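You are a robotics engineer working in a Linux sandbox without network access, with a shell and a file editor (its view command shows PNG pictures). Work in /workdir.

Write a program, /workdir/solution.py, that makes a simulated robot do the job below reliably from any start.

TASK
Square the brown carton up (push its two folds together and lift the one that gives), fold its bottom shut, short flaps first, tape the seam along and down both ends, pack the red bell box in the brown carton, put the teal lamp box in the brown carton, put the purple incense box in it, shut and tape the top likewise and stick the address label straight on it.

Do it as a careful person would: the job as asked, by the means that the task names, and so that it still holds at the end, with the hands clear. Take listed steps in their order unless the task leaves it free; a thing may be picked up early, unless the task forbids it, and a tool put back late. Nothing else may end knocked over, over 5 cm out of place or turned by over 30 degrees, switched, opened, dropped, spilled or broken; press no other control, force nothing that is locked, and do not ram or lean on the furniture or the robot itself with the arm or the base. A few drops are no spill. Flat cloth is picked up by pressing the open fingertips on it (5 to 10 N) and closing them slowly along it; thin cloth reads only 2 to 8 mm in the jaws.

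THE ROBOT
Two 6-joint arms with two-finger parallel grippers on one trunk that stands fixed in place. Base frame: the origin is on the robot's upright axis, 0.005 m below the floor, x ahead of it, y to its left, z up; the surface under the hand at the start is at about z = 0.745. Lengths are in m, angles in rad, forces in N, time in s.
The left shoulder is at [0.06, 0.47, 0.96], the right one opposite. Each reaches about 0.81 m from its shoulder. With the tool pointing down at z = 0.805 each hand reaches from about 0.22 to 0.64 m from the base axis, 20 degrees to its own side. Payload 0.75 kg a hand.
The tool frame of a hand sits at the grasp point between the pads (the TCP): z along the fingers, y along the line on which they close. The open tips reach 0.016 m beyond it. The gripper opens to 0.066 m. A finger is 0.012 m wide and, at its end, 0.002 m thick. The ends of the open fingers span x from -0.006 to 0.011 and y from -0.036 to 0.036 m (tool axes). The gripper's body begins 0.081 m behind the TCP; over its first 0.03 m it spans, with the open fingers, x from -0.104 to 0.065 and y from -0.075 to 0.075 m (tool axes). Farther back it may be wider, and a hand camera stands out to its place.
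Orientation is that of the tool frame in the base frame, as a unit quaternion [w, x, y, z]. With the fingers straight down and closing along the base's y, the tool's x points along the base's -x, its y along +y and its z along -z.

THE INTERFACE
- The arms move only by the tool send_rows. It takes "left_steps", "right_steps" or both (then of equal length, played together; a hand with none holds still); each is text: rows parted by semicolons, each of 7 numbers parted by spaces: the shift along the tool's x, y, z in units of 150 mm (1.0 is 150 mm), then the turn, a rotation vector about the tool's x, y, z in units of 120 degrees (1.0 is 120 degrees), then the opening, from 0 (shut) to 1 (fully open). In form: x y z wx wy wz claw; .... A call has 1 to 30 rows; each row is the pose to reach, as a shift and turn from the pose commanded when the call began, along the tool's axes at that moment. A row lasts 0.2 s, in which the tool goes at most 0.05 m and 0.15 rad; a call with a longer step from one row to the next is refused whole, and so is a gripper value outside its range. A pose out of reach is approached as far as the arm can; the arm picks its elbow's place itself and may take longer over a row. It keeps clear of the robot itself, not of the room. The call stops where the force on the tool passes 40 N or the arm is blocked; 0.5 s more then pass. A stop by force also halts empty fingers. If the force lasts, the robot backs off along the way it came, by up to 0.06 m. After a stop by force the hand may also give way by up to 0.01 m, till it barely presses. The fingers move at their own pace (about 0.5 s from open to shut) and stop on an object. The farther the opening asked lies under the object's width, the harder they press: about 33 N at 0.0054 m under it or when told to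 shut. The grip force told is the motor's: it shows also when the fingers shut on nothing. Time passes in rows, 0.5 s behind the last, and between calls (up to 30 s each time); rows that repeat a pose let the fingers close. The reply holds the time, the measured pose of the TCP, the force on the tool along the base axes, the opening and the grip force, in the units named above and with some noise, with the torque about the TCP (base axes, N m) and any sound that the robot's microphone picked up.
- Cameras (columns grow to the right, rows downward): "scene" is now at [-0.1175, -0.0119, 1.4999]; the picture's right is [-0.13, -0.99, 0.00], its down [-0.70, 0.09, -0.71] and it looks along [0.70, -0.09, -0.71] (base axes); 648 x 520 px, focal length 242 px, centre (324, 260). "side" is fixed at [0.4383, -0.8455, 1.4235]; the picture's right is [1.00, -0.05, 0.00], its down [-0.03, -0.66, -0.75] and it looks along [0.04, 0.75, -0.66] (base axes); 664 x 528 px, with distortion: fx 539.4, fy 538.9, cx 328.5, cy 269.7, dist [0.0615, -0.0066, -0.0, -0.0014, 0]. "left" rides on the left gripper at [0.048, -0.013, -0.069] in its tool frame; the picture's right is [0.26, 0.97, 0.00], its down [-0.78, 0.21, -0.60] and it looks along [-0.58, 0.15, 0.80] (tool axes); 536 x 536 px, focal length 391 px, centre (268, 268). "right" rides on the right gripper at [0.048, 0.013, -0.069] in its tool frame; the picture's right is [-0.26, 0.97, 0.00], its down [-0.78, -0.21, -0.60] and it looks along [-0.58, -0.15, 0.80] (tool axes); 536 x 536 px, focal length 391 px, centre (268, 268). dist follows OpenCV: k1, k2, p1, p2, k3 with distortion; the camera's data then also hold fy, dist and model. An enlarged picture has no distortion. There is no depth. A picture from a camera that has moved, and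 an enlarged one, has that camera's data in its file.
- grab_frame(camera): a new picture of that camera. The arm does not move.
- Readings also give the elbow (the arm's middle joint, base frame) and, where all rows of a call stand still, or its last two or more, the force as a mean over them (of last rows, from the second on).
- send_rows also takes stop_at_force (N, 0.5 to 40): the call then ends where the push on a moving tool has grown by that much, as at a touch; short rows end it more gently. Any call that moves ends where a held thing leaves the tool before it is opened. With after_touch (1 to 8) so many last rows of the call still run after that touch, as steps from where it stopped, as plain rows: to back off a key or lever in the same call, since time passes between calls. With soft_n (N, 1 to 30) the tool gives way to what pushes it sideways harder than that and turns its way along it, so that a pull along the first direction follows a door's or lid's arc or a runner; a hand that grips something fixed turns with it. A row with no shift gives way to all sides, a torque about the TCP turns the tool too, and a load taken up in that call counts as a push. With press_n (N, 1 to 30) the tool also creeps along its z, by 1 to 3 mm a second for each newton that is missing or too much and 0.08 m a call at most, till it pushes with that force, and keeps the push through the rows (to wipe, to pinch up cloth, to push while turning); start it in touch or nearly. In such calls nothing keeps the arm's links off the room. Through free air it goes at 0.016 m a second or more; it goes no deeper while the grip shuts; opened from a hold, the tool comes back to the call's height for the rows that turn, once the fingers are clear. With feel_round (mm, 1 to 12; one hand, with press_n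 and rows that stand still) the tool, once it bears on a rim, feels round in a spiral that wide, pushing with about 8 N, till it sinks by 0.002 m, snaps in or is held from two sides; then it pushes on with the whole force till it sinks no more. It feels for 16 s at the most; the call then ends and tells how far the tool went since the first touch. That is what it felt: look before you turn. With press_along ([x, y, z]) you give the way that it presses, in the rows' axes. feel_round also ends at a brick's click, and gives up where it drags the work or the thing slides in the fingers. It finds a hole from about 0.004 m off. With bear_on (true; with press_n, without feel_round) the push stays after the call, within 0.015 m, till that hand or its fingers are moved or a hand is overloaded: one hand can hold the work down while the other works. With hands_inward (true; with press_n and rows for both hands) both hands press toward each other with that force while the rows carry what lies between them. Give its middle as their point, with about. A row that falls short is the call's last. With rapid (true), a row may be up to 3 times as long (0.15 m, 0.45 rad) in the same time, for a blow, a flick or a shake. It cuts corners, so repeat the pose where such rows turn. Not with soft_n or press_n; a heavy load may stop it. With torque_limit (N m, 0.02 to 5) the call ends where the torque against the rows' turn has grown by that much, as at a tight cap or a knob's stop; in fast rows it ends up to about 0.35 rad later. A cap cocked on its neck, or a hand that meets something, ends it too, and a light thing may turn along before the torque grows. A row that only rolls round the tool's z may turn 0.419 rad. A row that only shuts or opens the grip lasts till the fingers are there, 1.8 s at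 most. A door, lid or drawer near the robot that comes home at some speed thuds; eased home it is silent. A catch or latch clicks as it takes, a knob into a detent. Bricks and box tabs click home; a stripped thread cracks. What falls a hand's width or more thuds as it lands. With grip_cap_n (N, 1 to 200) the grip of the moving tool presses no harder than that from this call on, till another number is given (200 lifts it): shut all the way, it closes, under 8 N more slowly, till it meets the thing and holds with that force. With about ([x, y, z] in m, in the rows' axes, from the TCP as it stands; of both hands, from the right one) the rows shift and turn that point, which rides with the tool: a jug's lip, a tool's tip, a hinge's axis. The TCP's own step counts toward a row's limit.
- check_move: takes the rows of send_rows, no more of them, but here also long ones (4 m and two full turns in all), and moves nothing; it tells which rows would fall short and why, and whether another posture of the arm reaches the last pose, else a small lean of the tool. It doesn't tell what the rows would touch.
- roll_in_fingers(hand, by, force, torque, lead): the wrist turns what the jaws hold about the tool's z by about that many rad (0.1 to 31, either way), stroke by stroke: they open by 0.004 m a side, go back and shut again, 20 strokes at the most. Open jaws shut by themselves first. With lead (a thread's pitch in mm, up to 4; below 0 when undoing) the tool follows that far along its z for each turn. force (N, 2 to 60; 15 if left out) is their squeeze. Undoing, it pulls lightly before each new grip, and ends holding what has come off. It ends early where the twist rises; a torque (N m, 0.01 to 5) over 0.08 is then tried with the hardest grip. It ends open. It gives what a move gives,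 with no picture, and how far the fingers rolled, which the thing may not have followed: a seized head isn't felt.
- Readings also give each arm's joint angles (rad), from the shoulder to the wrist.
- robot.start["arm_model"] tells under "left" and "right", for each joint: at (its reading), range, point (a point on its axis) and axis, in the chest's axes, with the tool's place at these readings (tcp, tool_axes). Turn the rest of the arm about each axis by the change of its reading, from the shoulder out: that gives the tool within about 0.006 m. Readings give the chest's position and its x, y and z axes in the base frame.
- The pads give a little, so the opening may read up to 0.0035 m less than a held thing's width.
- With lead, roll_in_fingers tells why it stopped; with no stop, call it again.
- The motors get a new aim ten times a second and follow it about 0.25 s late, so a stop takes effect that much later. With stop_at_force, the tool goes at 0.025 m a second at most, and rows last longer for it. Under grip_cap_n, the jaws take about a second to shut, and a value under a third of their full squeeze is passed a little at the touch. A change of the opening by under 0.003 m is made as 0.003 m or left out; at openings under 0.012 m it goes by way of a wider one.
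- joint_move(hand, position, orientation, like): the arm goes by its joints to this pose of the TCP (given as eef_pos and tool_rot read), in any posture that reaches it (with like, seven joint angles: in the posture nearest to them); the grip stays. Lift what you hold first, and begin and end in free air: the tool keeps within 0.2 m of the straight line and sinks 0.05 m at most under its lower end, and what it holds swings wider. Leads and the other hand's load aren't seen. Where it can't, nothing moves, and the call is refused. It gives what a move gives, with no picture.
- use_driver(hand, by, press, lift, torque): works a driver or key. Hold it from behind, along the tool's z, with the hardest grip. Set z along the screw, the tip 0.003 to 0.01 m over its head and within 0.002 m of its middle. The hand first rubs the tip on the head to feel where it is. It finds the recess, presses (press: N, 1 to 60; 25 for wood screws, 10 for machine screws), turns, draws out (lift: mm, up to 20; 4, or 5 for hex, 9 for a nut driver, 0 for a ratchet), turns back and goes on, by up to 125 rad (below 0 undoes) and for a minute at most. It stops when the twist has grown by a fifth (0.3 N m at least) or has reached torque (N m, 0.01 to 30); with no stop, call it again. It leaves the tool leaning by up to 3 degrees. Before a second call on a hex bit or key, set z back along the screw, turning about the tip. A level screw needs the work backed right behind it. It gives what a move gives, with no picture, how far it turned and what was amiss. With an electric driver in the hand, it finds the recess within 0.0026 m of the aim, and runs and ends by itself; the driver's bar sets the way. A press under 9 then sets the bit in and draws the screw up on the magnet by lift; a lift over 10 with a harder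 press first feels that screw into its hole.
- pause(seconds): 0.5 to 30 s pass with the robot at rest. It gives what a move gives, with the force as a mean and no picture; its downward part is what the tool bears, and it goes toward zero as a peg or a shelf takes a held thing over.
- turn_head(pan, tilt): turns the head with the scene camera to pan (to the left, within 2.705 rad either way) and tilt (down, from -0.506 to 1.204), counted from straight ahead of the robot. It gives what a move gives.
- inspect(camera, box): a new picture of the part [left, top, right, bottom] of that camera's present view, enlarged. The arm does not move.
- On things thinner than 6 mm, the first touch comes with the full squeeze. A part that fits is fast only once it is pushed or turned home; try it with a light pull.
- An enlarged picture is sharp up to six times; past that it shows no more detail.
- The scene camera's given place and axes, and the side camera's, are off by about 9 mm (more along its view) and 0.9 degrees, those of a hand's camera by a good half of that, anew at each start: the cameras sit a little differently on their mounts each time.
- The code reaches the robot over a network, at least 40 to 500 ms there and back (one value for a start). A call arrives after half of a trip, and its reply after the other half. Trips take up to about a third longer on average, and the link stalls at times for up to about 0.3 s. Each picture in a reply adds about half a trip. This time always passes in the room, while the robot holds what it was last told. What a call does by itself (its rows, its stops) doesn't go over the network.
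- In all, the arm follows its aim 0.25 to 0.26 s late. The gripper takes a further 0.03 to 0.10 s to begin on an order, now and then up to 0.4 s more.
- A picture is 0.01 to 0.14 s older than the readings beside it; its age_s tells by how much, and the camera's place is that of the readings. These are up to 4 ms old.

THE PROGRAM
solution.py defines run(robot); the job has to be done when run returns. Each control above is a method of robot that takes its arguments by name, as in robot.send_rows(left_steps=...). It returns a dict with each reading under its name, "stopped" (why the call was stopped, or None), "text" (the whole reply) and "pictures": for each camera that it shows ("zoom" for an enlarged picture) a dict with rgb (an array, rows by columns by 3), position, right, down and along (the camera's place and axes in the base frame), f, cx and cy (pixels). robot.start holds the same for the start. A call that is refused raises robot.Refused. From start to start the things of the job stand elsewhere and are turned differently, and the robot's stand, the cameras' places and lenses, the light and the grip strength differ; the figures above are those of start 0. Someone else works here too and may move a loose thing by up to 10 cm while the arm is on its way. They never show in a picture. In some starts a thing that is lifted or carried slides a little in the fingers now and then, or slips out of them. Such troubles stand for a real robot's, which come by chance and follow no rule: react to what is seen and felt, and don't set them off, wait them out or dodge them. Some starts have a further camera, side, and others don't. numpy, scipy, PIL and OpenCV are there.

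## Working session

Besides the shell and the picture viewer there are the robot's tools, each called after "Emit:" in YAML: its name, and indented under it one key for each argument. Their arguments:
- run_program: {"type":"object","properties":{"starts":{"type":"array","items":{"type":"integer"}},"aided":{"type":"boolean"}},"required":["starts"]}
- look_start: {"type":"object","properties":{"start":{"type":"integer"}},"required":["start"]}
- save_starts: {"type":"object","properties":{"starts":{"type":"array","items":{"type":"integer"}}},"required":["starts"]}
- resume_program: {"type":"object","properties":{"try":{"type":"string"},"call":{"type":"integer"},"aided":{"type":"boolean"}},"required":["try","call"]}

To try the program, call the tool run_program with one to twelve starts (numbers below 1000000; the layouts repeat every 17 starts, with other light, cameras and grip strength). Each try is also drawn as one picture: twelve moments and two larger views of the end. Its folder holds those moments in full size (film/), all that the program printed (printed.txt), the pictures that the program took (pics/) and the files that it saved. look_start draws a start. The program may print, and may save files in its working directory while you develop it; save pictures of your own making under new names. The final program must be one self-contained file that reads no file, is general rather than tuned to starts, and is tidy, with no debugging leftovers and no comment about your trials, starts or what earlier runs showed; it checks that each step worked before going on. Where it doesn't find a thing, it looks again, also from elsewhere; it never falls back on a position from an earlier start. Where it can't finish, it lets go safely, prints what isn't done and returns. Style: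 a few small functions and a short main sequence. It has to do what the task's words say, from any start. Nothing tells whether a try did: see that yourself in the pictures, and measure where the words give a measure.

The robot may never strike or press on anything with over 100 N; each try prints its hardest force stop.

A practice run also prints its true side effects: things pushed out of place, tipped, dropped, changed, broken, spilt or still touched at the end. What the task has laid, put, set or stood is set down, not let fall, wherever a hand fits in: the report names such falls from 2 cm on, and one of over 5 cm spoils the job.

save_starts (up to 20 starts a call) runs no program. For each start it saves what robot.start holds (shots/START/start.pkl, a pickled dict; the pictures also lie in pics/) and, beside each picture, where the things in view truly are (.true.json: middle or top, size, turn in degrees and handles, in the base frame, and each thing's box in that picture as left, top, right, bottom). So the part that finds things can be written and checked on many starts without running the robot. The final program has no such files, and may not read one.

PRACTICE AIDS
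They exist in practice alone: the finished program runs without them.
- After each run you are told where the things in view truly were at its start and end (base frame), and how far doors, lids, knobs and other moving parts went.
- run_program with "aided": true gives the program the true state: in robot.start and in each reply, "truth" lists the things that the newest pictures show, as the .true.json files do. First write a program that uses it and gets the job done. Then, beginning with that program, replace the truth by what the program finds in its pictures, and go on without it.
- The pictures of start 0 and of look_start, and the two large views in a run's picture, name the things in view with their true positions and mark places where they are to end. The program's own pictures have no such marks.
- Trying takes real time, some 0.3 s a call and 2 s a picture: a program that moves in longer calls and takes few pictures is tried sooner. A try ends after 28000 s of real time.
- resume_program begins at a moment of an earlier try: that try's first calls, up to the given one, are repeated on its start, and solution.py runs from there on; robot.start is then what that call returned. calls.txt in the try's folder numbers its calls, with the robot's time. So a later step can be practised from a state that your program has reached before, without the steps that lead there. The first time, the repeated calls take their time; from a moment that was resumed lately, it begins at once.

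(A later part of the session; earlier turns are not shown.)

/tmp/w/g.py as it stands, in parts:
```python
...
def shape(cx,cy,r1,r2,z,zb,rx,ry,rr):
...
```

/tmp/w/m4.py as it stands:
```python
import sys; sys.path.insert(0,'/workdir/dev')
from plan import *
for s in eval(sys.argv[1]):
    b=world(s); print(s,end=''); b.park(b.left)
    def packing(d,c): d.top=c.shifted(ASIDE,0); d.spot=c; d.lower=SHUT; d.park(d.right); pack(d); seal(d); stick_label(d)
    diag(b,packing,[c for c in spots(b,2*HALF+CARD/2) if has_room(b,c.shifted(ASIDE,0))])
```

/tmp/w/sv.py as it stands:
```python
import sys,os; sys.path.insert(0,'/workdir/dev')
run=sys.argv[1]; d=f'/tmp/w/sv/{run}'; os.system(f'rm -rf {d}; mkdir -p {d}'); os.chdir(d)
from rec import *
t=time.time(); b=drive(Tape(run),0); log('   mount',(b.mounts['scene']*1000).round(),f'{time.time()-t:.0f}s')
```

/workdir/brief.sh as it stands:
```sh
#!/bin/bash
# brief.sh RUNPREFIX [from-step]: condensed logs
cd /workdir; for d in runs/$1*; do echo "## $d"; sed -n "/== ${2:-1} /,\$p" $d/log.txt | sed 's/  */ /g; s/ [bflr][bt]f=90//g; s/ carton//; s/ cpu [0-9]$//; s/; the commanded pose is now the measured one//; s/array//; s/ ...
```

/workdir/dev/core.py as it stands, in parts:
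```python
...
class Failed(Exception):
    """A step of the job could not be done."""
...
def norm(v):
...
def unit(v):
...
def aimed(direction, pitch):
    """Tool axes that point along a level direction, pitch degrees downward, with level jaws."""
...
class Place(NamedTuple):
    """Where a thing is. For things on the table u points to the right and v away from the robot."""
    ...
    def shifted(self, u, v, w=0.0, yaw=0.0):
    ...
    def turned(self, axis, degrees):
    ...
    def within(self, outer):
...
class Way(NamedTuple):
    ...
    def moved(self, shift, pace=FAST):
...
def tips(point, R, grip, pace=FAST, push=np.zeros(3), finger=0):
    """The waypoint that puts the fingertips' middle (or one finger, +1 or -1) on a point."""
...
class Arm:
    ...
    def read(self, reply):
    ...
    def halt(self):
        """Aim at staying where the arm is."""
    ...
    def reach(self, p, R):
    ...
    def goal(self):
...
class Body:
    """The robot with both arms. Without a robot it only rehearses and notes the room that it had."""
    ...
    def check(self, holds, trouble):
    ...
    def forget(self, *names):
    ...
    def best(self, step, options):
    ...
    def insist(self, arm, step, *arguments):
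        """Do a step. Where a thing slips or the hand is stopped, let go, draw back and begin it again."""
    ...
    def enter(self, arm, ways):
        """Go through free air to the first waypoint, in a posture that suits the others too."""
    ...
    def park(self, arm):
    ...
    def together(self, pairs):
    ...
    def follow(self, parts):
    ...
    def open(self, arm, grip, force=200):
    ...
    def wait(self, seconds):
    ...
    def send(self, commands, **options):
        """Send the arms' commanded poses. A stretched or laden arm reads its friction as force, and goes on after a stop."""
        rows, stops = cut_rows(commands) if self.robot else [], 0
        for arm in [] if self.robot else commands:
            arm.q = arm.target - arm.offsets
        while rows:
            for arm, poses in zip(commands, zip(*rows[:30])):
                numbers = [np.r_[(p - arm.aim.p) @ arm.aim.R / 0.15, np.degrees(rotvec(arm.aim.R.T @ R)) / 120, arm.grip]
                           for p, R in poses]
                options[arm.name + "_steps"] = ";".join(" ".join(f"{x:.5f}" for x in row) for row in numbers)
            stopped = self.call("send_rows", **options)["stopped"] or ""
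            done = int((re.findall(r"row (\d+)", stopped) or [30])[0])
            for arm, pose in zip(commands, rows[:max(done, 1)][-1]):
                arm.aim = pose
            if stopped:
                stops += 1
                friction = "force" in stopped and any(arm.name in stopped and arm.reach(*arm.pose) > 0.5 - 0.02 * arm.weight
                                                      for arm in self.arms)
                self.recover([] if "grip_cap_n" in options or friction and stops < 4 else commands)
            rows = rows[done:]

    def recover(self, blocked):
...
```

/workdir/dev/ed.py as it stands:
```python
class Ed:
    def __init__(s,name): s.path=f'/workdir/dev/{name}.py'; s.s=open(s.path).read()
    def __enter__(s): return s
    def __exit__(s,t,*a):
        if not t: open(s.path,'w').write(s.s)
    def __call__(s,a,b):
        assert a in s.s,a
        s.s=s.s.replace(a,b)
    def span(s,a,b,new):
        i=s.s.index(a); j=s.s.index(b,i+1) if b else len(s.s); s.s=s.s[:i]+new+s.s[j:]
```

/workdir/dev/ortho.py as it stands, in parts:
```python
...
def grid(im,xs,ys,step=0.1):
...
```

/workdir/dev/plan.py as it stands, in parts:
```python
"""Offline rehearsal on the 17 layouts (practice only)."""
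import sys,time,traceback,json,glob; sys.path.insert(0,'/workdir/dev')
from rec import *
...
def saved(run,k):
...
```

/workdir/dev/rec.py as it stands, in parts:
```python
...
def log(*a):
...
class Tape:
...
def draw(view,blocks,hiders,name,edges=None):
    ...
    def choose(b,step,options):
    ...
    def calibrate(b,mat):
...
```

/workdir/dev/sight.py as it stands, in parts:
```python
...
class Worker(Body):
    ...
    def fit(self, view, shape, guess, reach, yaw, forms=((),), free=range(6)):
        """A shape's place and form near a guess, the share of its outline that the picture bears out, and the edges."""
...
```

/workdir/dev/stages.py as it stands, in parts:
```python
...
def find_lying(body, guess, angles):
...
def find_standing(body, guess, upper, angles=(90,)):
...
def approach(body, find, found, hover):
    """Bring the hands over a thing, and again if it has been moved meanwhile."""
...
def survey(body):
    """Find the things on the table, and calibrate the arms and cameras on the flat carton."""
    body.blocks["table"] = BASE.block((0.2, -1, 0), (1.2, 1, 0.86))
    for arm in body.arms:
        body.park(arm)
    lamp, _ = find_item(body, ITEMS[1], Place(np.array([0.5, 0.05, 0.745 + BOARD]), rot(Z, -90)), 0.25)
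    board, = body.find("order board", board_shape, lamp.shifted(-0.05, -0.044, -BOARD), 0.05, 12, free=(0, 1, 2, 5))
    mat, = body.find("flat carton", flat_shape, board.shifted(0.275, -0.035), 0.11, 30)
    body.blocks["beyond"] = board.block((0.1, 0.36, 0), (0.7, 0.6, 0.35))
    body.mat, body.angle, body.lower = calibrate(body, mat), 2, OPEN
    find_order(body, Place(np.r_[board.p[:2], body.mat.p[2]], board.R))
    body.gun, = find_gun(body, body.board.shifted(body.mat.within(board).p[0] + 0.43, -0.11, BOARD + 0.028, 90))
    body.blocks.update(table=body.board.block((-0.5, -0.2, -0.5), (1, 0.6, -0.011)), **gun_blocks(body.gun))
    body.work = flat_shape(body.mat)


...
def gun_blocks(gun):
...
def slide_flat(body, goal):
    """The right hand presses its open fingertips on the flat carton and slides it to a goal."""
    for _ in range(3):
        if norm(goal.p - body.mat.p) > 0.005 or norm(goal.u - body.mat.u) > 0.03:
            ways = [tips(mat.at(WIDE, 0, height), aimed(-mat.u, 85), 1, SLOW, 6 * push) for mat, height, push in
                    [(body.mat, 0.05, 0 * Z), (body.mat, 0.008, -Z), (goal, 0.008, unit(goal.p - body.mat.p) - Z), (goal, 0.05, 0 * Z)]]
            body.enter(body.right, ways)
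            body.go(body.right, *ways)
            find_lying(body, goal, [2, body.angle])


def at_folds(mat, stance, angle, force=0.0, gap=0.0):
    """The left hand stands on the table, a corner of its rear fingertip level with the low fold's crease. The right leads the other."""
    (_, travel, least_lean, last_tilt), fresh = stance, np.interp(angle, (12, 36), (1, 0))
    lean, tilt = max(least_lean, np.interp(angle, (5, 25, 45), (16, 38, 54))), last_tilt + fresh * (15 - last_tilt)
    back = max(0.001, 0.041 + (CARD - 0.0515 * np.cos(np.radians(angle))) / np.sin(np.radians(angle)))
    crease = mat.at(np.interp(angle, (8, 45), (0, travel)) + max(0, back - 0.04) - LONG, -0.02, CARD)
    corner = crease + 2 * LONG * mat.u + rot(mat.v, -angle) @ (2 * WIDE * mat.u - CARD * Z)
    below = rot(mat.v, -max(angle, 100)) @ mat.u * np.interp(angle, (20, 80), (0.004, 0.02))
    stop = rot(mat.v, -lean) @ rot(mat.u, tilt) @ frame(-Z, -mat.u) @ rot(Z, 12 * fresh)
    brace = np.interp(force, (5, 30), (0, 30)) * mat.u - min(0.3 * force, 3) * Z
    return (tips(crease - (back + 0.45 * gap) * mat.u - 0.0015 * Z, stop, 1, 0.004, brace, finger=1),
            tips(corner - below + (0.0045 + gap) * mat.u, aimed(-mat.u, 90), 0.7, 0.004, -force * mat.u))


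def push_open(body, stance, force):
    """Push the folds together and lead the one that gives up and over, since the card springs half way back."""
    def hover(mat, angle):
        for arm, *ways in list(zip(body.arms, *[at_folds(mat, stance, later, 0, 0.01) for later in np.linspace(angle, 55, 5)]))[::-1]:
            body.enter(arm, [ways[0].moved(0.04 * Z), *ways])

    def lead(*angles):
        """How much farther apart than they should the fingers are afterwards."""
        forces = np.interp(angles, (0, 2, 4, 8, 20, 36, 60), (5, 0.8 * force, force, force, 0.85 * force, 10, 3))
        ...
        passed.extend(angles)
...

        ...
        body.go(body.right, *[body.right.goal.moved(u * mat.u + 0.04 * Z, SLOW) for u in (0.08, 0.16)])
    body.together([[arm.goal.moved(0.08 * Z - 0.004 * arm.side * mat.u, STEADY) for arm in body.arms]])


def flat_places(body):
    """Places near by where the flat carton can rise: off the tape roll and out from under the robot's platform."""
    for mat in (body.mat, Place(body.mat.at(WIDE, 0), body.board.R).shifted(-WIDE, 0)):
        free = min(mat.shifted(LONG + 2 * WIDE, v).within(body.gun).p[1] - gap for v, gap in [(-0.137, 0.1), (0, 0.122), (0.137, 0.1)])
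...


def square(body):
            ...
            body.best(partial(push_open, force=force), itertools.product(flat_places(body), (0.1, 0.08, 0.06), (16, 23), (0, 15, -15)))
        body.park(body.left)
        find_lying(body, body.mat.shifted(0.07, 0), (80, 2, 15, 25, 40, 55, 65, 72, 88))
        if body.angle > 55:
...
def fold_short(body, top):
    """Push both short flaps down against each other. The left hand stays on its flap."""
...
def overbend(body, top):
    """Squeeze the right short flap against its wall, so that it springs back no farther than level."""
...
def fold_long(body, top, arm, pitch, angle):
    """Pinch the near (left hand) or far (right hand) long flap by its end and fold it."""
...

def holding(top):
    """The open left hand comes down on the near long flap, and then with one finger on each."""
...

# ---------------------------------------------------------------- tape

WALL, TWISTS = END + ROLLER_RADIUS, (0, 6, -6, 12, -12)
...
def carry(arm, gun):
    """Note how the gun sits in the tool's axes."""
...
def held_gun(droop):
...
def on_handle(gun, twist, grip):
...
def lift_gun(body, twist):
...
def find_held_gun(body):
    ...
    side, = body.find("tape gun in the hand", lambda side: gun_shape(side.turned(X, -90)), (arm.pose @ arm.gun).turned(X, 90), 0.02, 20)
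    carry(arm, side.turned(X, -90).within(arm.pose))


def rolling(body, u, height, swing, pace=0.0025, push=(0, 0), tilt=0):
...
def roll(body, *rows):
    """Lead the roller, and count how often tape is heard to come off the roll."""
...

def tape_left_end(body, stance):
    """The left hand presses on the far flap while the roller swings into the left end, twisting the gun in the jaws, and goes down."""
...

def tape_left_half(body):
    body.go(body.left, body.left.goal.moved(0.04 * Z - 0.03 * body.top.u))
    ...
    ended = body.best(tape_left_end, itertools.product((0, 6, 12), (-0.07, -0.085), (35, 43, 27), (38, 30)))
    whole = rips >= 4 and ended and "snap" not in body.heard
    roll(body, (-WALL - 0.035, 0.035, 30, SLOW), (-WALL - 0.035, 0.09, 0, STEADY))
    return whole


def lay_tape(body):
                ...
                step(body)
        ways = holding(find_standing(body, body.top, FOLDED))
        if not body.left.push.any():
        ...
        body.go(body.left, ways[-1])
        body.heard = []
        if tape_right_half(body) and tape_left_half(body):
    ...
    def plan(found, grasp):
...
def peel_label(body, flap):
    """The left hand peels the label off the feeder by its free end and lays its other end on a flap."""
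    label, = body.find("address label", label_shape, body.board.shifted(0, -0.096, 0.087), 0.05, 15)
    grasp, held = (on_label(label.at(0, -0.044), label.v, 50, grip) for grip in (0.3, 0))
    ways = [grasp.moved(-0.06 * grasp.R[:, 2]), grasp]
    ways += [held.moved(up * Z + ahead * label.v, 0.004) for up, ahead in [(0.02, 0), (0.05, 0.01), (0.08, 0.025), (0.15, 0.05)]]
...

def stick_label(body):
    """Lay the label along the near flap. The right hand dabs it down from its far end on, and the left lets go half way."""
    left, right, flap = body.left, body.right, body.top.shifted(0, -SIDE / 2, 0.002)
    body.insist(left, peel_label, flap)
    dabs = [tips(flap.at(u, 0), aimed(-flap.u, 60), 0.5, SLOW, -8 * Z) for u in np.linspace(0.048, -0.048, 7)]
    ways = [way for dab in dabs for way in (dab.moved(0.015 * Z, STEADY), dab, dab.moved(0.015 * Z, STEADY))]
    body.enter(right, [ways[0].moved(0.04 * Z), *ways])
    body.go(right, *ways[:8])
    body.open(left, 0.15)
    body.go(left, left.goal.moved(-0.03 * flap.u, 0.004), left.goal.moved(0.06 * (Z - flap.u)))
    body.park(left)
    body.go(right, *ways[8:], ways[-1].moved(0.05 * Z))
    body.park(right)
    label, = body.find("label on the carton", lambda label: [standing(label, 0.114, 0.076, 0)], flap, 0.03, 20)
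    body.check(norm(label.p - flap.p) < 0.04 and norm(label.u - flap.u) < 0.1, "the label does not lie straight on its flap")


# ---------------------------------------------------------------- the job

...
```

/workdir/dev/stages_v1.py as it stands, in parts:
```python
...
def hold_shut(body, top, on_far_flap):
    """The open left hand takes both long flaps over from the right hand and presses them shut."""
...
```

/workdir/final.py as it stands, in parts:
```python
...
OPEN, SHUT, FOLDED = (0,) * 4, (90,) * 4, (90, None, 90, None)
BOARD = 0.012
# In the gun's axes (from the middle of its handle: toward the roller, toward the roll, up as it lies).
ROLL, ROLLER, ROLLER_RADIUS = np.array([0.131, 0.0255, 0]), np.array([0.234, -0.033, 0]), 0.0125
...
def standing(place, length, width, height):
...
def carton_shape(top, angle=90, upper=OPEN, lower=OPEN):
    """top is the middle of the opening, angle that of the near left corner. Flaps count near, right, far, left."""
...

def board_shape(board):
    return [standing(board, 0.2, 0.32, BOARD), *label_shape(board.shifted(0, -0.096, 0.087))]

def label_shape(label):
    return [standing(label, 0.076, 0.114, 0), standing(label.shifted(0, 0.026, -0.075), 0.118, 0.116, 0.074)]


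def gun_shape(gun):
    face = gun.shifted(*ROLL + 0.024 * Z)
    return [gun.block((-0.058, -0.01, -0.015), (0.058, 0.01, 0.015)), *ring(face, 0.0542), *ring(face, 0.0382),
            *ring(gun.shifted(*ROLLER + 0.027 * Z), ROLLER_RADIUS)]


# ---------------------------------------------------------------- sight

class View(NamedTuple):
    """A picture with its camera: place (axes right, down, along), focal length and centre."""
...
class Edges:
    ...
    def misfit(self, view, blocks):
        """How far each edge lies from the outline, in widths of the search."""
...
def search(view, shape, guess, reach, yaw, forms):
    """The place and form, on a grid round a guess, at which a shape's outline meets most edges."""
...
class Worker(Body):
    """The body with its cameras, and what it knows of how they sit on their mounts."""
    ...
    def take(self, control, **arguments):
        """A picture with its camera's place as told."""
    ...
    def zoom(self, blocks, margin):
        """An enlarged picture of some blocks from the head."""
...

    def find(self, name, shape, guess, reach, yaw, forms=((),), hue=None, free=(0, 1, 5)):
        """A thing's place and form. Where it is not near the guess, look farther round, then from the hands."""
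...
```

```bash
cd /workdir; python3 - <<'E'
import re
T={int(l.split()[0]):l for l in open('runs/094_start35/trace.txt')}
for l in open('runs/094_start35/log.txt'):
    m=re.match(r'\[(\d+)\] rips',l)
    if m and (225<int(m[1])<240 or 294<int(m[1])<306 or 340<int(m[1])<350):
        t=T[int(m[1])]; print(re.sub(r' dh \S+','',l.strip()),re.sub(' +',' ',re.search(r'l F\[.*?\]',t)[0]),re.search(r'\[0\..*?y\S+',t)[0])
E
./brief.sh 094_start36 5 | grep "rips. *fk -1[0-4]\|rips . fk -1[0-4]" | sed 's/ dh [^ ]*//'; python3 mont.py 2 520 runs/094_start35/p/248.png runs/094_start35/p/247.png
```

```text
[230] rips 0 fk -136,-1,-3 64 true -137,0,-7 63 F-2,-21,-3 l F[-4 8 26] [0.307, -0.154, 0.871] y-70.0
[231] rips 0 fk -135,-3,-10 68 true -137,-2,-16 66 F-4,-19,-1 l F[-4 7 26] [0.307, -0.154, 0.871] y-70.0
[232] rips 0 fk -132,-3,-6 69 true -137,-2,-16 66 F0,-1,-1 l F[-4 8 27] [0.307, -0.154, 0.871] y-70.0
[233] rips 0 fk -129,-4,-6 72 true -137,-1,-23 66 F0,13,-4 l F[-4 7 26] [0.307, -0.154, 0.871] y-70.0
[234] rips 0 fk -127,-3,-2 73 true -136,1,-23 67 F0,15,-6 l F[-4 7 26] [0.307, -0.154, 0.871] y-70.0
[235] rips 1 fk -124,-3,1 75 true -136,-1,-26 66 F1,25,-9 l F[-4 8 26] [0.307, -0.154, 0.871] y-70.0
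[237] rips 0 fk -145,-1,-24 69 true -165,3,-56 58 F-3,-19,-2 l F[-4 7 26] [0.307, -0.154, 0.871] y-70.0
[298] rips 0 fk -135,1,-1 64 true -137,4,-5 63 F-1,-17,-1 l F[-2 6 26] [0.31, -0.164, 0.871] y-70.0
[299] rips 0 fk -131,1,-6 69 true -132,4,-9 68 F-2,-18,-2 l F[-1 7 27] [0.31, -0.164, 0.871] y-70.0
[300] rips 0 fk -127,0,-3 71 true -127,4,-5 70 F1,5,-1 l F[-1 7 26] [0.31, -0.164, 0.871] y-70.0
[301] rips 0 fk -124,0,0 72 true -125,2,-4 71 F2,6,-1 l F[-2 6 27] [0.31, -0.164, 0.871] y-70.0
[302] rips 0 fk -122,0,2 74 true -123,3,-2 73 F1,13,-4 l F[-1 5 26] [0.31, -0.164, 0.871] y-70.0
[303] rips 1 fk -121,-1,3 76 true -122,2,-1 74 F1,16,-8 l F[ 2 4 28] [0.31, -0.164, 0.871] y-70.0
[305] rips 0 fk -145,-1,-22 68 true -149,-6,-29 66 F-1,-23,-1 l F[ 2 3 27] [0.31, -0.164, 0.871] y-70.0
[341] rips 0 fk -129,0,-2 70 true -127,6,-7 69 F1,4,0 l F[ 2 5 28] [0.317, -0.179, 0.871] y-69.0
[342] rips 0 fk -124,-1,0 72 true -122,4,-3 72 F0,4,0 l F[ 2 3 27] [0.317, -0.179, 0.871] y-69.0
[343] rips 0 fk -121,-1,5 74 true -119,4,2 74 F-1,-1,0 l F[ 1 3 28] [0.317, -0.179, 0.871] y-69.0
[344] rips 0 fk -118,-1,6 76 true -116,4,3 75 F0,2,-2 l F[ 1 5 27] [0.317, -0.179, 0.871] y-69.0
[345] rips 0 fk -114,-1,10 78 true -112,4,5 77 F0,14,-5 l F[ 1 4 28] [0.317, -0.179, 0.871] y-69.0
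[346] rips 0 fk -112,0,12 80 true -110,5,9 79 F1,19,-8 l F[ 1 4 27] [0.317, -0.179, 0.871] y-69.0
[347] rips 0 fk -107,0,16 81 true -105,6,12 80 F2,22,-10 l F[ 1 4 28] [0.317, -0.179, 0.871] y-69.0
[348] rips 0 fk -144,1,-11 69 true -143,0,-13 68 F-2,-23,-1 l F[ 0 4 28] [0.317, -0.179, 0.871] y-69.0
[245] rips 6 fk -144,0,10 55 true -143,1,5 53 F-5,-18,-3
[251] rips 0 fk -140,-3,-5 63 true -137,-2,-9 62 F-4,-6,-1
[252] rips 1 fk -135,-4,-9 68 true -138,-6,-21 64 F-2,-3,-1
[254] rips 1 fk -144,-1,-35 69 true -148,-4,-48 65 F-1,-3,-9
[472] rips 5 fk -147,-1,9 54 true -148,3,3 53 F-3,-18,-2
[478] rips 0 fk -135,-1,-4 64 true -135,8,-9 63 F-5,-19,-1
[479] rips 0 fk -134,-1,-8 69 true -134,9,-14 67 F-4,-16,1
[480] rips 0 fk -133,-2,-6 70 true -134,10,-13 68 F0,3,-1
[481] rips 1 fk -132,-3,-4 71 true -134,8,-15 68 F0,9,-2
[483] rips 2 fk -146,0,-29 68 true -152,10,-45 63 F2,1,-11Traceback (most recent call last):
  File "/workdir/mont.py", line 15, in <module>
    mont(sys.argv[3:],'/workdir/pics/m.png',cols,w)
    ~~~~^^^^^^^^^^^^^^^^^^^^^^^^^^^^^^^^^^^^^^^^^^^
  File "/workdir/mont.py", line 4, in mont
    ims=[Image.open(f).convert('RGB') for f in files]
         ~~~~~~~~~~^^^
    fp = builtins.open(filename, "rb")
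FileNotFoundError: [Errno 2] No such file or directory: 'runs/094_start35/p/248.png'
```

View /workdir/pics/m.png

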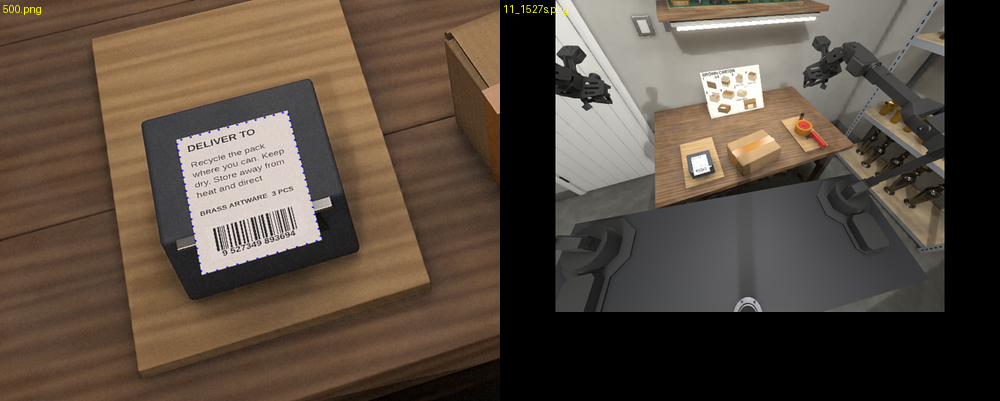

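```bash
cd /workdir; cat > /tmp/w/tw.py <<'E'
import sys,re; sys.path.insert(0,'/workdir/dev')
from plan import *
import matplotlib; matplotlib.use('Agg'); import matplotlib.pyplot as plt
fig,ax=plt.subplots(1,2,figsize=(10,4))
for run in ['094_start35','094_start36','094_start45','092_start35','092_start45']:
    A=Tape(run).all; P=[]
    for l in open(f'/workdir/runs/{run}/log.txt'):
        m=re.match(r'\[(\d+)\] tape gun in',l)
        if m:
            k=int(m[1])
            while 'right_width' not in A[k][2]: k-=1
            w0=A[k][2]['right_width']
        m=re.match(r'\[(\d+)\] rips (\d+) fk (\S+) (\S+) true (\S+) (\S+)',l)
        if m: r=A[int(m[1])][2]; P.append((int(m[4])-int(m[6]),1000*(r['right_width']-w0),int(m[3].split(',')[2])-int(m[5].split(',')[2]),r['right_grip_force'],int(m[4]),w0))
    P=np.array(P); ax[0].plot(P[:,1],P[:,0],'.',label=run); k=abs(P[:,4])>40; ax[1].plot(P[k,1],P[k,2],'.'); print(run,P[:,3].mean().round(),np.unique(P[:,5]))
ax[0].legend(); ax[0].grid(); ax[1].grid(); plt.tight_layout(); plt.savefig('/workdir/pics/m.png',dpi=80)
E
python3 /tmp/w/tw.py
```

```text
Traceback (most recent call last):
  File "/tmp/w/tw.py", line 3, in <module>
    import matplotlib; matplotlib.use('Agg'); import matplotlib.pyplot as plt
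    ^^^^^^^^^^^^^^^^^
ModuleNotFoundError: No module named 'matplotlib'
```

View /workdir/pics/m.png

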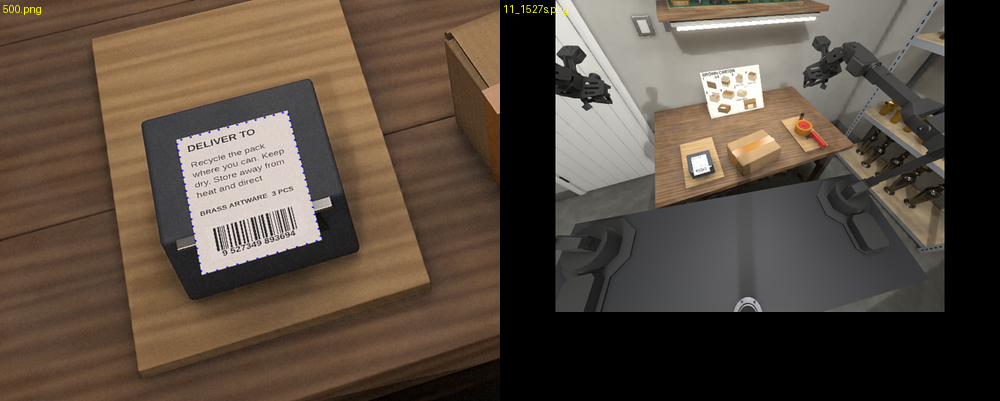

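```bash
cd /workdir; sed -i '/matplotlib/d; /^fig,ax/d; /^ax\[0\]/d' /tmp/w/tw.py; sed -i 's/    P=np.array(P); ax.*/    P=np.array(P); P=P[abs(P[:,4])>40]; P=P[np.argsort(P[:,1])]; print(run,P[:,3].mean().round(),np.unique(P[:,5])," ".join(f"{w:.1f}:{z:.0f}{chr(114)*(int(s)<0)}" for _,w,z,_,s,_ in P[::-1][::1+len(P)\/\/22]))/' /tmp/w/tw.py; python3 /tmp/w/tw.py
```

```text
094_start35 25.0 [0.0218] 3.2:42 2.2:39r 1.2:21r 1.2:22r 0.9:18 0.6:14 0.3:7 0.0:9r 0.0:3 0.0:7 0.0:4 0.0:3 0.0:4 0.0:5 0.0:4 0.0:5 0.0:4 0.0:4
094_start36 25.0 [0.0216] 1.5:23r 1.3:13 1.0:16 1.0:12 0.8:11 0.5:7 0.5:6 0.2:5 0.2:6 0.2:6r 0.2:4 0.2:5 0.2:8r 0.2:3r
094_start45 32.0 [0.0217] 0.0:3 0.0:2 0.0:-1 0.0:0 0.0:10r 0.0:7r
092_start35 25.0 [0.0218] 2.8:34 2.2:31 1.9:27 1.6:23 1.6:25 1.2:19 1.2:21 0.6:8 0.6:12 0.3:8 0.0:5 0.0:6r 0.0:7 0.0:4r 0.0:5 0.0:2 0.0:1r
092_start45 32.0 [0.0215] 0.5:5 0.2:4 0.2:4r 0.2:8r 0.0:2 0.0:1 0.0:3 0.0:6r
```

```bash
cd /workdir
python3 - <<'E'
import sys; sys.path.insert(0,'dev')
from ed import Ed
with Ed('stages') as e:
    e("mat.at(WIDE, 0, height), aimed(-mat.u, 85), 1, SLOW, 6 * push)","mat.at(0.17, 0, height), aimed(-mat.u, 85), 1, SLOW, 6 * push)")
    e("(body.mat, 0.008, -Z), (goal, 0.008, unit(goal.p - body.mat.p) - Z), (goal, 0.05, 0 * Z)]]","(body.mat, 0.008, -2 * Z), (goal, 0.008, drag - 2 * Z), (goal, 0.05, 0 * Z)]]")
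    e("            ways = [tips(mat.at(0.17","            drag = unit(goal.at(0.17, 0) - body.mat.at(0.17, 0))\n            ways = [tips(mat.at(0.17")
    e("""            find_lying(body, goal, [2, body.angle])
""","""            find_lying(body, goal, [2, body.angle])
    body.check(norm(goal.at(0.29, 0) - body.mat.at(0.29, 0)) < 0.02, "the flat carton does not slide")
""")
    e("Place(body.mat.at(WIDE, 0), body.board.R).shifted(-WIDE, 0)","Place(body.mat.p, body.board.R)")
    e("np.interp(angle, (20, 80), (0.004, 0.02))","np.interp(angle, (20, 80, 110), (0.004, 0.007, 0.02))")
    e("""    body.together([[arm.goal.moved(0.08 * Z - 0.004 * arm.side * mat.u, STEADY) for arm in body.arms]])
""","")
    e("""        body.park(body.left)
        find_lying(body, body.mat.shifted(0.07""","""        body.together([[arm.goal.moved(0.08 * Z - 0.004 * arm.side * body.mat.u, STEADY) for arm in body.arms]])
        body.park(body.left)
        body.park(body.right)
        find_lying(body, body.mat.shifted(0.07""")
    e.span("def holding(top):","# ---------------------------------------------------------------- tape",'''def hold_shut(body, top):
    """The open left hand comes down with one finger on each long flap."""
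    ways = [tips(top.at(-0.065, 0, height), aimed(top.u, 24), 1, SLOW, -force * Z) for height, force in [(0.08, 0), (0.02, 0), (0.006, 10)]]
    if body.left.push.any():
        body.go(body.left, ways[-1])
    else:
        body.enter(body.left, ways)
        body.go(body.left, *ways)
    body.check(norm(body.left.lag) < 0.015, "the flaps do not lie flat")


def fold_flaps(body):
    """Fold the short flaps. Then crease the long ones in turn, each hand steadying the carton for the other, and hold them shut."""
    left, right = body.arms
    fold_short(body, body.top)
    overbend(body, body.top)
    top = find_standing(body, body.top, (0, None, 0, None))
    on_far = body.best(lambda body, pitch: fold_long(body, top, body.right, pitch, 80), (34, 28, 40, 45))
    body.work = carton_shape(top, 90, (0, 90, 80, 90), body.lower)
    body.go(left, left.goal.moved(0.04 * Z - 0.06 * top.u, STEADY))
    on_near = fold_long(body, top, left, 20, 36)
    body.together([(on_near(36, 0), on_far(54, 0)), (on_near(80, 0), on_far(54, 0))])
    body.wait(15)
    body.together([(on_near(56, 0), on_far(56, 0)), (on_near(56, 0.4, 0.15), on_far(56, 0.4, 0.16))])
    body.work = carton_shape(top, 90, (50, 90, 50, 90), body.lower)
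    hold_shut(body, top)
    find_standing(body, top, FOLDED)


''')
    e.span("        ways = holding(find_standing","        body.heard = []",'''        hold_shut(body, find_standing(body, body.top, FOLDED))
''')
    e("""    carry(arm, side.turned(X, -90).within(arm.pose))
""","""    carry(arm, side.turned(X, -90).within(arm.pose))
    arm.held = arm.width / JAWS
""")
    e.span("def tape_left_end(body, stance):","def tape_left_half",'''def on_left_end(arm, bite, depth, tilt):
    """The roller's row on the left end. It makes up for the gun's twist, which shows in how far it pries the jaws apart."""
    twist = np.clip((arm.width - arm.held * JAWS) / 0.0145, 0, 0.25)
    return bite - WALL, 0.17 * twist - depth, 67 + np.degrees(twist) + 150 * bite, 0.002, (0, 0), tilt


def tape_left_end(body, stance):
    """The left hand presses on the far flap while the roller bites into the left end till the tape takes, and goes down."""
    (tilt, u, yaw, pitch), top = stance, body.top
    press = tips(top.at(u, 0.066, 0.004), aimed(rot(Z, -yaw) @ top.u, pitch) @ rot(Z, -30), 0, SLOW, -17 * Z)
    above = press.moved(0.03 * Z + 0.01 * (top.v - top.u))
    body.enter(body.left, [above, press])
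    body.go(body.left, press)
    bite = 0.003
    for depth in (0.006, 0.038):
        whole, bite = "snap" not in body.heard, bite + 0.002
        while bite < 0.05 and not roll(body, on_left_end(body.right, bite, depth, tilt)):
            bite += 0.003
    roll(body, on_left_end(body.right, -0.004, depth, tilt))
    body.go(body.left, above)
    body.park(body.left)
    return whole and bite < 0.05


''')
    e('''    whole = rips >= 4 and ended and "snap" not in body.heard
''',"")
    e("    return whole\n","    return rips >= 4 and ended\n")
    e("for grip in (0.3, 0))\n    ways = [grasp.moved(-0.06 * grasp.R[:, 2]), grasp]","for grip in (0.4, 0))\n    ways = [grasp.moved(0.04 * (Z - label.v)), grasp.moved(-0.025 * label.v, SLOW), grasp]")
    e('''def stick_label(body):
    """Lay the label along the near flap. The right hand dabs it down from its far end on, and the left lets go half way."""
    left, right, flap = body.left, body.right, body.top.shifted(0, -SIDE / 2, 0.002)
    body.insist(left, peel_label, flap)
''','''def dab_label(body, flap):
    """The right hand dabs the label down from its far end on, and the left lets go half way."""
    left, right = body.arms
''')
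    e.span('    label, = body.find("label on the carton"',"# ---------------------------------------------------------------- the job",'''

def stick_label(body):
    """Stick the label along the near flap, beside the seam."""
    flap = body.top.shifted(0, -SIDE / 2, 0.002)
    for _ in range(3):
        body.insist(body.left, peel_label, flap)
        dab_label(body, flap)
        if body.sees(label_shape, flap.turned(Z, 90), 0.03, 5):
            return
        body.check(body.sees(label_shape, body.board.shifted(*LABEL), 0.03, 15), "the label does not lie straight on its flap")
    raise Failed("the label stays on its feeder")


''')
    e('label_shape, body.board.shifted(0, -0.096, 0.087), 0.05, 15)','feeder_shape, body.board.shifted(*LABEL), 0.05, 15)')
with Ed('sight') as e:
    e.span("def board_shape(board):","def gun_shape",'''def label_shape(label):
    return [standing(label, 0.076, 0.114, 0)]


def feeder_shape(label):
    return [*label_shape(label), standing(label.shifted(0, 0.026, -0.075), 0.118, 0.116, 0.074)]


def board_shape(board):
    return [standing(board, 0.2, 0.32, BOARD), *feeder_shape(board.shifted(*LABEL))]


''')
    e("BOARD = 0.012\n","# The order board's thickness, and the label's place on it.\nBOARD, LABEL = 0.012, (0, -0.096, 0.087)\n")
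    e("    def find(self, name,",'''    def sees(self, shape, guess, reach, yaw):
        """Whether a shape is plainly to be seen at a place."""
        return not self.robot or self.fit(self.zoom(shape(guess), reach), shape, guess, reach, yaw, free=(0, 1, 5))[1] > 0.7

    def find(self, name,''')
with Ed('core') as e:
    e('''A stretched or laden arm reads its friction as force, and goes on after a stop."""''','''Friction reads as force, most in a stretched arm, so a stop or two are gone past."""''')
    e.span('                friction = "force" in stopped','            rows = rows[done:]','''                stretched = any(arm.name in stopped and arm.reach(*arm.pose) > 0.45 for arm in self.arms)
                self.recover([] if "grip_cap_n" in options or "force" in stopped and stops <= 1 + 2 * stretched else commands)
''')
E
cat /tmp/w/sv.sh; export OMP_NUM_THREADS=1; (python3 /tmp/w/m3.py "[11,15,2,9,12,0]" > /tmp/w/a.txt 2>&1 &  python3 /tmp/w/m4.py "[2,11,15]" > /tmp/w/b.txt 2>&1; wait); cat /tmp/w/a.txt /tmp/w/b.txt | cut -c1-200
```

```text
#!/bin/bash
cd /workdir; export OMP_NUM_THREADS=1; echo "$@" | tr ' ' '\n' | xargs -P2 -n1 python3 /tmp/w/sv.py
for r in "$@"; do echo -n "## ${r:4} "; grep -v "^==" /tmp/w/sv/$r/log.txt | sed 's/  */ /g; s/moved\[[^]]*\] -\?[0-9]*//; s/^\[[0-9]*\] //; s/ box//; s/ 0.0[0-9]* err/ /; s/order //; s/ bell//; s/ lamp//; s/ incense//; s/ carton//; s/tape //; s/err//' | grep -v gauge | sed 's/  */ /g' | cut -c1-60 | tr '\n' '|'; echo; done
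11 -114 [20.  3.] (0.1, 16, 15) 4    bottom 25/45 8s [ 0.32 -0.04] az-76  hover:367r q5 4; lift_gun:373r q5 4; lift_gun:375r platform 4
15 -88 [10. -0.] (0.08, 23, 15) 5    bottom 3/16 2s [ 0.27 -0.09] az-72  fold_long:300r q4 14; fold_long:301r q4 14
2 -85 [0. 0.] (0.1, 16, 15) 12    bottom 4/60 6s [ 0.27 -0.09] az-72  fold_long:300r q4 11; fold_long:301r q4 11
9 -97 [0. 0.] (0.1, 16, 0) 13    bottom 4/27 3s [ 0.32  -0.065] az-72  fold_long:300r q4 12; fold_long:301r q4 12; shear:199l far 12
12 -91 [0. 0.] (0.06, 23, 15) 13    bottom 22/48 8s [ 0.27  -0.065] az-72  stand_up:177r platform 11
0 -82 [10.  0.] (0.1, 16, 0) 13    bottom 1/1 0s [ 0.27  -0.065] az-68  fold_long:300r q4 14; fold_long:301r q4 14; roll:412r arm 14
2   packing 0/60 21s [ 0.32  -0.065] az-72  fold_flaps:327l feeder 0; fold_flaps:329l feeder 1; roll:412r arm 3
11   packing 11/36 18s [ 0.27  -0.065] az-64  hover:367r q5 4; lift_gun:373r q5 4; lift_gun:375r platform 4
15   packing 1/57 27s [ 0.295 -0.09 ] az-64  fold_flaps:327l feeder 2; pass_on:538l feeder 4
```

```bash
cd /workdir; python3 - <<'E'
import sys; sys.path.insert(0,'dev')
from ed import Ed
with Ed('stages') as e:
    e("(on_near(80, 0), on_far(54, 0))])","(on_near(73, 0), on_far(54, 0))])")
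    e("[(on_near(56, 0), on_far(56, 0)), (on_near(56, 0.4, 0.15), on_far(56, 0.4, 0.16))]","[(on_near(50, 0), on_far(56, 0)), (on_near(50, 0.4, 0.15), on_far(56, 0.4, 0.16))]")
    e.span("def approach(body, find","    raise Failed(\"a thing does not stay",'''def approach(find, found, hover):
    """Bring the hands over a thing, and again if it has been moved meanwhile. Gives the thing and what hover chose."""
    for _ in range(4):
        chosen = hover(*found)
        before, found = found[0], find(found[0])
        if norm(found[0].p - before.p) < 0.008 and norm(found[0].u - before.u) < 0.07:
            return found, chosen
''')
    e("mat, angle = approach(body, lambda guess:","(mat, angle), _ = approach(lambda guess:")
    e.span("def lift_gun(body, twist):","def show_gun",'''def lift_gun(body):
    def lift(body, gun, twist):
        arm, grasp = body.right, on_handle(gun, twist, 0.8)
        body.enter(arm, [grasp.moved(0.06 * Z), grasp])
        body.forget("gun", "roll")
        body.go(arm, grasp, grasp._replace(grip=0))
        carry(arm, held_gun(0))
        body.go(arm, arm.goal.moved(0.06 * Z, SLOW), arm.goal.moved(0.2 * Z, STEADY))
        carry(arm, held_gun(25))

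    def hover(gun):
        body.blocks.update(gun_blocks(gun))
        twist = body.choose(lambda double, twist: lift(double, gun, twist), TWISTS)
        body.enter(body.right, [on_handle(gun, twist, 0.8).moved(height * Z) for height in (0.06, 0)])
        return twist

    (gun,), twist = approach(partial(find_gun, body), [body.gun], hover)
    if norm(gun.p - body.gun.p) > 0.03:
        body.gun = gun
    lift(body, gun, twist)


''')
    e("body.insist(arm, Body.best, lift_gun, TWISTS)","body.insist(arm, lift_gun)")
    e.span("        chosen[:] = body.choose","    body.go(arm, *ways[:2])",'''        grasp = body.choose(lambda double, grasp: follow(double, plan(found, grasp)), grasps)
        body.enter(arm, plan(found, grasp))
        return grasp

    find = partial(find_item, body, item)
    ways = plan(*approach(find, find(guess), hover))
''')
E
cat /tmp/w/sv.py; cat > /tmp/w/cal.py <<'E'
import sys,os; sys.path.insert(0,'/workdir/dev')
from rec import *
import inspect
src=inspect.getsource(sight.calibrate).replace("    for arm in body.arms:\n        arm.halt()","    global DBG; DBG=locals()\n    for arm in body.arms:\n        arm.halt()"); exec(src,sight.__dict__)
class Done(Exception): pass
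def cal(b,mat): sight.calibrate(b,mat); raise Done
stages.calibrate=cal
for run in sys.argv[1:]:
    T=Tape(run); b=Worker(T)
    try: survey(b)
    except Done: pass
    D=sight.DBG; print(run); print(D['x'].reshape(-1,6).round(1)[:6].tolist())
    print(' '.join(f"{len(e.pixels)}/{e.sought}:{np.median(abs(e.misfit(v,D['blocks']))):.2f}" for e,v in zip(D['edges'],D['views'])))
    for i,v in enumerate(D['views']): draw(v,D['blocks'],[],f'/tmp/w/cal/{run}_{i:02d}.png')
E
OMP_NUM_THREADS=2 python3 /tmp/w/cal.py 094_start45 092_start45
```

```text
import sys,os; sys.path.insert(0,'/workdir/dev')
run=sys.argv[1]; d=f'/tmp/w/sv/{run}'; os.system(f'rm -rf {d}; mkdir -p {d}'); os.chdir(d)
from rec import *
t=time.time(); b=drive(Tape(run),0); log('   mount',(b.mounts['scene']*1000).round(),f'{time.time()-t:.0f}s')
094_start45
[[-1.5, 1.1, -0.7, 0.6, -0.7, -1.0], [-0.5, -0.6, -0.5, 0.3, 0.2, -0.5], [-1.6, 0.6, 0.5, 1.5, -1.2, -0.3], [-0.3, -0.2, 6.0, 0.1, 0.5, 0.2], [0.2, 0.2, 0.5, -0.1, -0.1, -0.1], [-1.1, 0.9, 1.2, -0.1, 1.2, 0.1]]
450/456:0.31 382/385:0.67 398/407:0.33 414/423:0.26 343/352:0.18 356/366:0.27 335/345:0.67 317/319:0.48 452/456:0.41 396/403:0.67 352/405:0.81 406/431:0.58 427/440:0.63 289/316:0.52 402/406:0.60 427/440:0.56 470/489:0.61 299/315:0.70 461/472:0.28
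092_start45
[[-1.3, 0.3, -0.6, 0.7, -0.8, -1.0], [0.1, -0.5, -0.4, 0.2, 0.2, -0.5], [-1.0, -0.2, 0.1, 1.1, -0.6, 0.1], [0.0, -0.2, -1.3, 0.0, -0.3, -0.4], [0.1, 0.3, 0.5, -0.2, 0.0, -0.1], [-1.2, 1.3, 0.9, -0.1, 1.0, -0.2]]
450/455:0.44 381/384:0.55 399/408:0.38 418/421:0.32 343/352:0.22 356/366:0.37 337/345:0.48 314/319:0.43 446/456:0.36 437/438:0.63 391/410:0.33 441/451:0.49 446/452:0.47 335/337:0.34 455/456:0.40 447/452:0.20 487/491:0.25 335/336:0.17 459/472:0.30
```

```bash
cd /workdir; python3 mont.py 5 260 runs/094_start45/p/0{5,6,7}?.png; ls runs/094_start45/p | head -30 | tr '\n' ' '
```

```text
011.png 012.png 013.png 087.png 088.png 089.png 090.png 091.png 096.png 100.png 104.png 111.png 119.png 124.png 128.png 134.png 148.png 150.png 163.png 180.png 200.png 227.png 233.png 236.png 253.png 254.png 289.png 290.png 292.png 293.png Traceback (most recent call last):
  File "/workdir/mont.py", line 15, in <module>
    mont(sys.argv[3:],'/workdir/pics/m.png',cols,w)
    ~~~~^^^^^^^^^^^^^^^^^^^^^^^^^^^^^^^^^^^^^^^^^^^
  File "/workdir/mont.py", line 4, in mont
    ims=[Image.open(f).convert('RGB') for f in files]
         ~~~~~~~~~~^^^
    fp = builtins.open(filename, "rb")
FileNotFoundError: [Errno 2] No such file or directory: 'runs/094_start45/p/05?.png'
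```

View /workdir/pics/m.png

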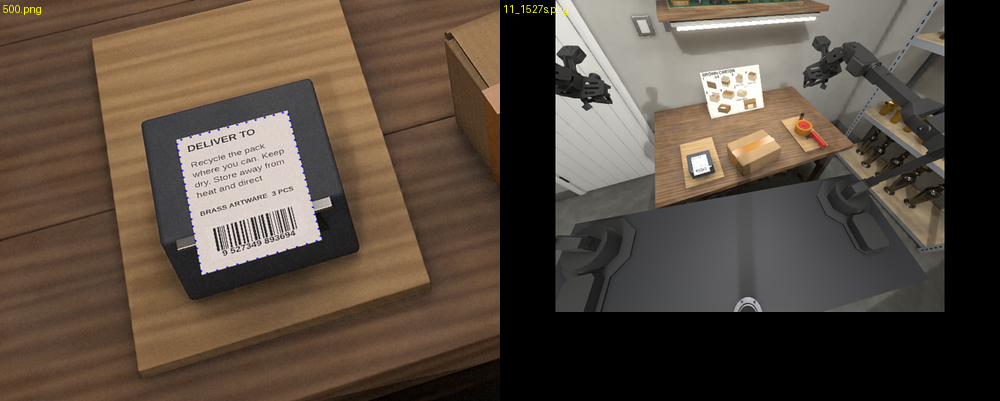

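```bash
cd /workdir; sed -i 's/^    mont(sys.argv/    import os; os.path.exists("\/workdir\/pics\/m.png") and os.remove("\/workdir\/pics\/m.png")\n    mont(sys.argv/' mont.py; python3 mont.py 5 260 /tmp/w/cal/094_start45_{09,1[0-7]}.png; python3 - <<'E'
import sys; sys.path.insert(0,'/workdir/dev')
from plan import *
for run in ['094_start45','092_start45','094_start46','094_start35']:
    b=saved(run,1); print(run,*[(b.lenses[a].p*1000).round(1) for a in ('left','right')],[ (n,r.get('stopped')) for n,_,r in Tape(run).all[1:7]][:3])
E
```

```text
094_start45 [ 48.5 -12.4 -70.2] [ 48.7  13.  -70. ] [('joint_move', None), ('joint_move', None), ('turn_head', None)]
092_start45 [ 48.5 -12.4 -70.2] [ 48.7  13.  -70. ] [('joint_move', None), ('joint_move', None), ('turn_head', None)]
094_start46 [ 48.3 -12.4 -69.9] [ 48.9  13.2 -70. ] [('joint_move', None), ('joint_move', None), ('turn_head', None)]
094_start35 [ 48.2 -12.4 -70.2] [ 48.8  13.2 -69.9] [('joint_move', None), ('joint_move', None), ('turn_head', None)]
```

View /workdir/pics/m.png

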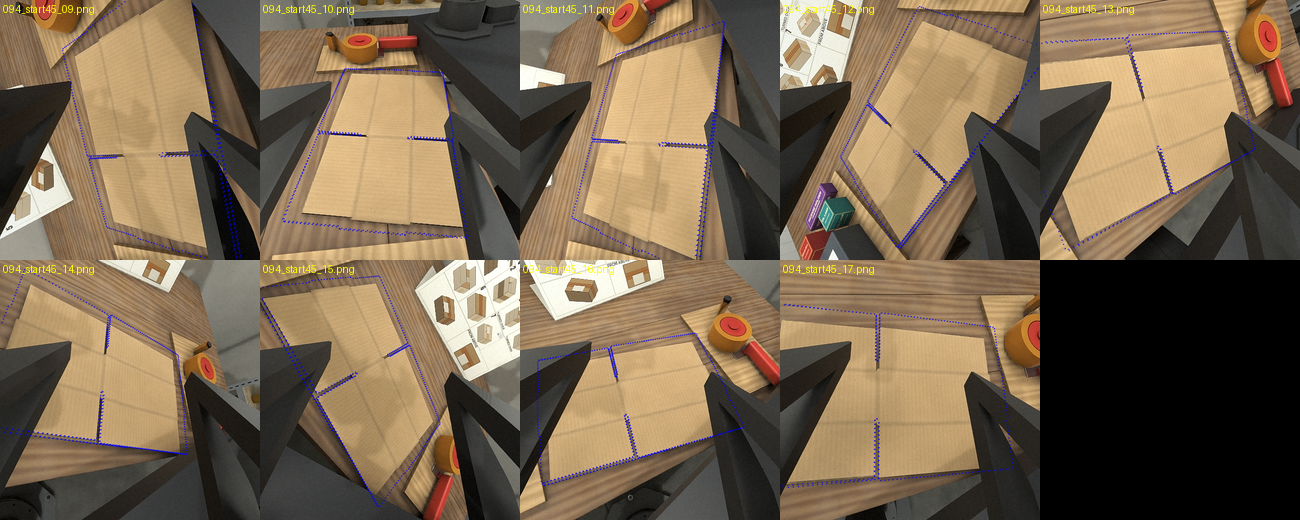

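```bash
cd /workdir; cat > /tmp/w/cal2.py <<'E'
import sys,os; sys.path.insert(0,'/workdir/dev')
from rec import *
class Done(Exception): pass
def cal(b,mat):
    print(run,'z',mat.p[2].round(3),[t['centre'][2] for t in T.start['truth'] if t['name']=='brown carton'])
    for arm in (b.right,b.left):
        out=[]
        for q in range(9):
            view=b.take('grab_frame',camera=arm.name); s=[]
            i=T.i
            while 'left_eef_pos' not in T.all[i][2]: i-=1
            b.left.read(T.all[i][2]); b.right.read(T.all[i][2])
            for h in (0,-.02,.02):
                try: s.append(b.fit(view,flat_shape,mat.shifted(0,0,h),0.06,9)[1])
                except Failed: s.append(0)
            out.append('/'.join(f'{100*x:.0f}' for x in s))
        print('  ',*out)
    raise Done
stages.calibrate=cal
for run in sys.argv[1:]:
    T=Tape(run); b=Worker(T)
    try: survey(b)
    except Done: pass
E
export OMP_NUM_THREADS=1; (python3 /tmp/w/cal2.py 094_start45 094_start46 094_start36 > /tmp/w/a.txt 2>&1 & python3 /tmp/w/cal2.py 094_start40 094_start35 > /tmp/w/b.txt 2>&1; wait); cat /tmp/w/a.txt /tmp/w/b.txt
```

```text
094_start45 z 0.765 [0.747]
   78/78/79 80/91/67 70/69/56 59/84/65 63/81/67 68/91/56 72/94/64 49/75/49 73/95/69
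   73/91/62 61/70/60 68/67/64 81/81/67 60/88/58 67/82/67 71/86/62 63/58/62 79/81/77
094_start46 z 0.736 [0.742]
   84/84/84 87/64/72 84/54/62 91/88/76 92/71/75 93/68/82 68/86/67 84/66/79 94/68/95
   93/72/83 57/41/82 57/60/85 64/44/93 82/93/78 58/54/85 82/68/77 92/64/82 58/55/82
094_start36 z 0.748 [0.747]
   95/94/95 85/86/70 96/96/67 86/83/54 73/91/70 80/81/67 85/85/51 78/78/53 71/70/57
   85/85/68 78/48/48 82/66/77 82/58/83 79/79/50 79/90/64 64/74/42 72/84/63 74/84/66
094_start40 z 0.725 [0.743]
   91/90/68 46/36/72 61/58/89 87/50/84 66/64/91 83/60/89 62/45/95 57/61/77 77/51/84
   70/61/93 75/66/75 48/50/72 58/55/72 54/57/50 44/45/52 57/79/62 65/62/68 58/61/62
094_start35 z 0.734 [0.736]
   78/79/67 76/60/64 62/65/90 85/48/85 65/61/85 87/69/87 70/53/94 72/57/58 91/73/71
   70/60/90 75/87/57 76/63/78 67/55/75 97/67/76 54/49/66 80/49/80 79/88/73 79/79/60
```

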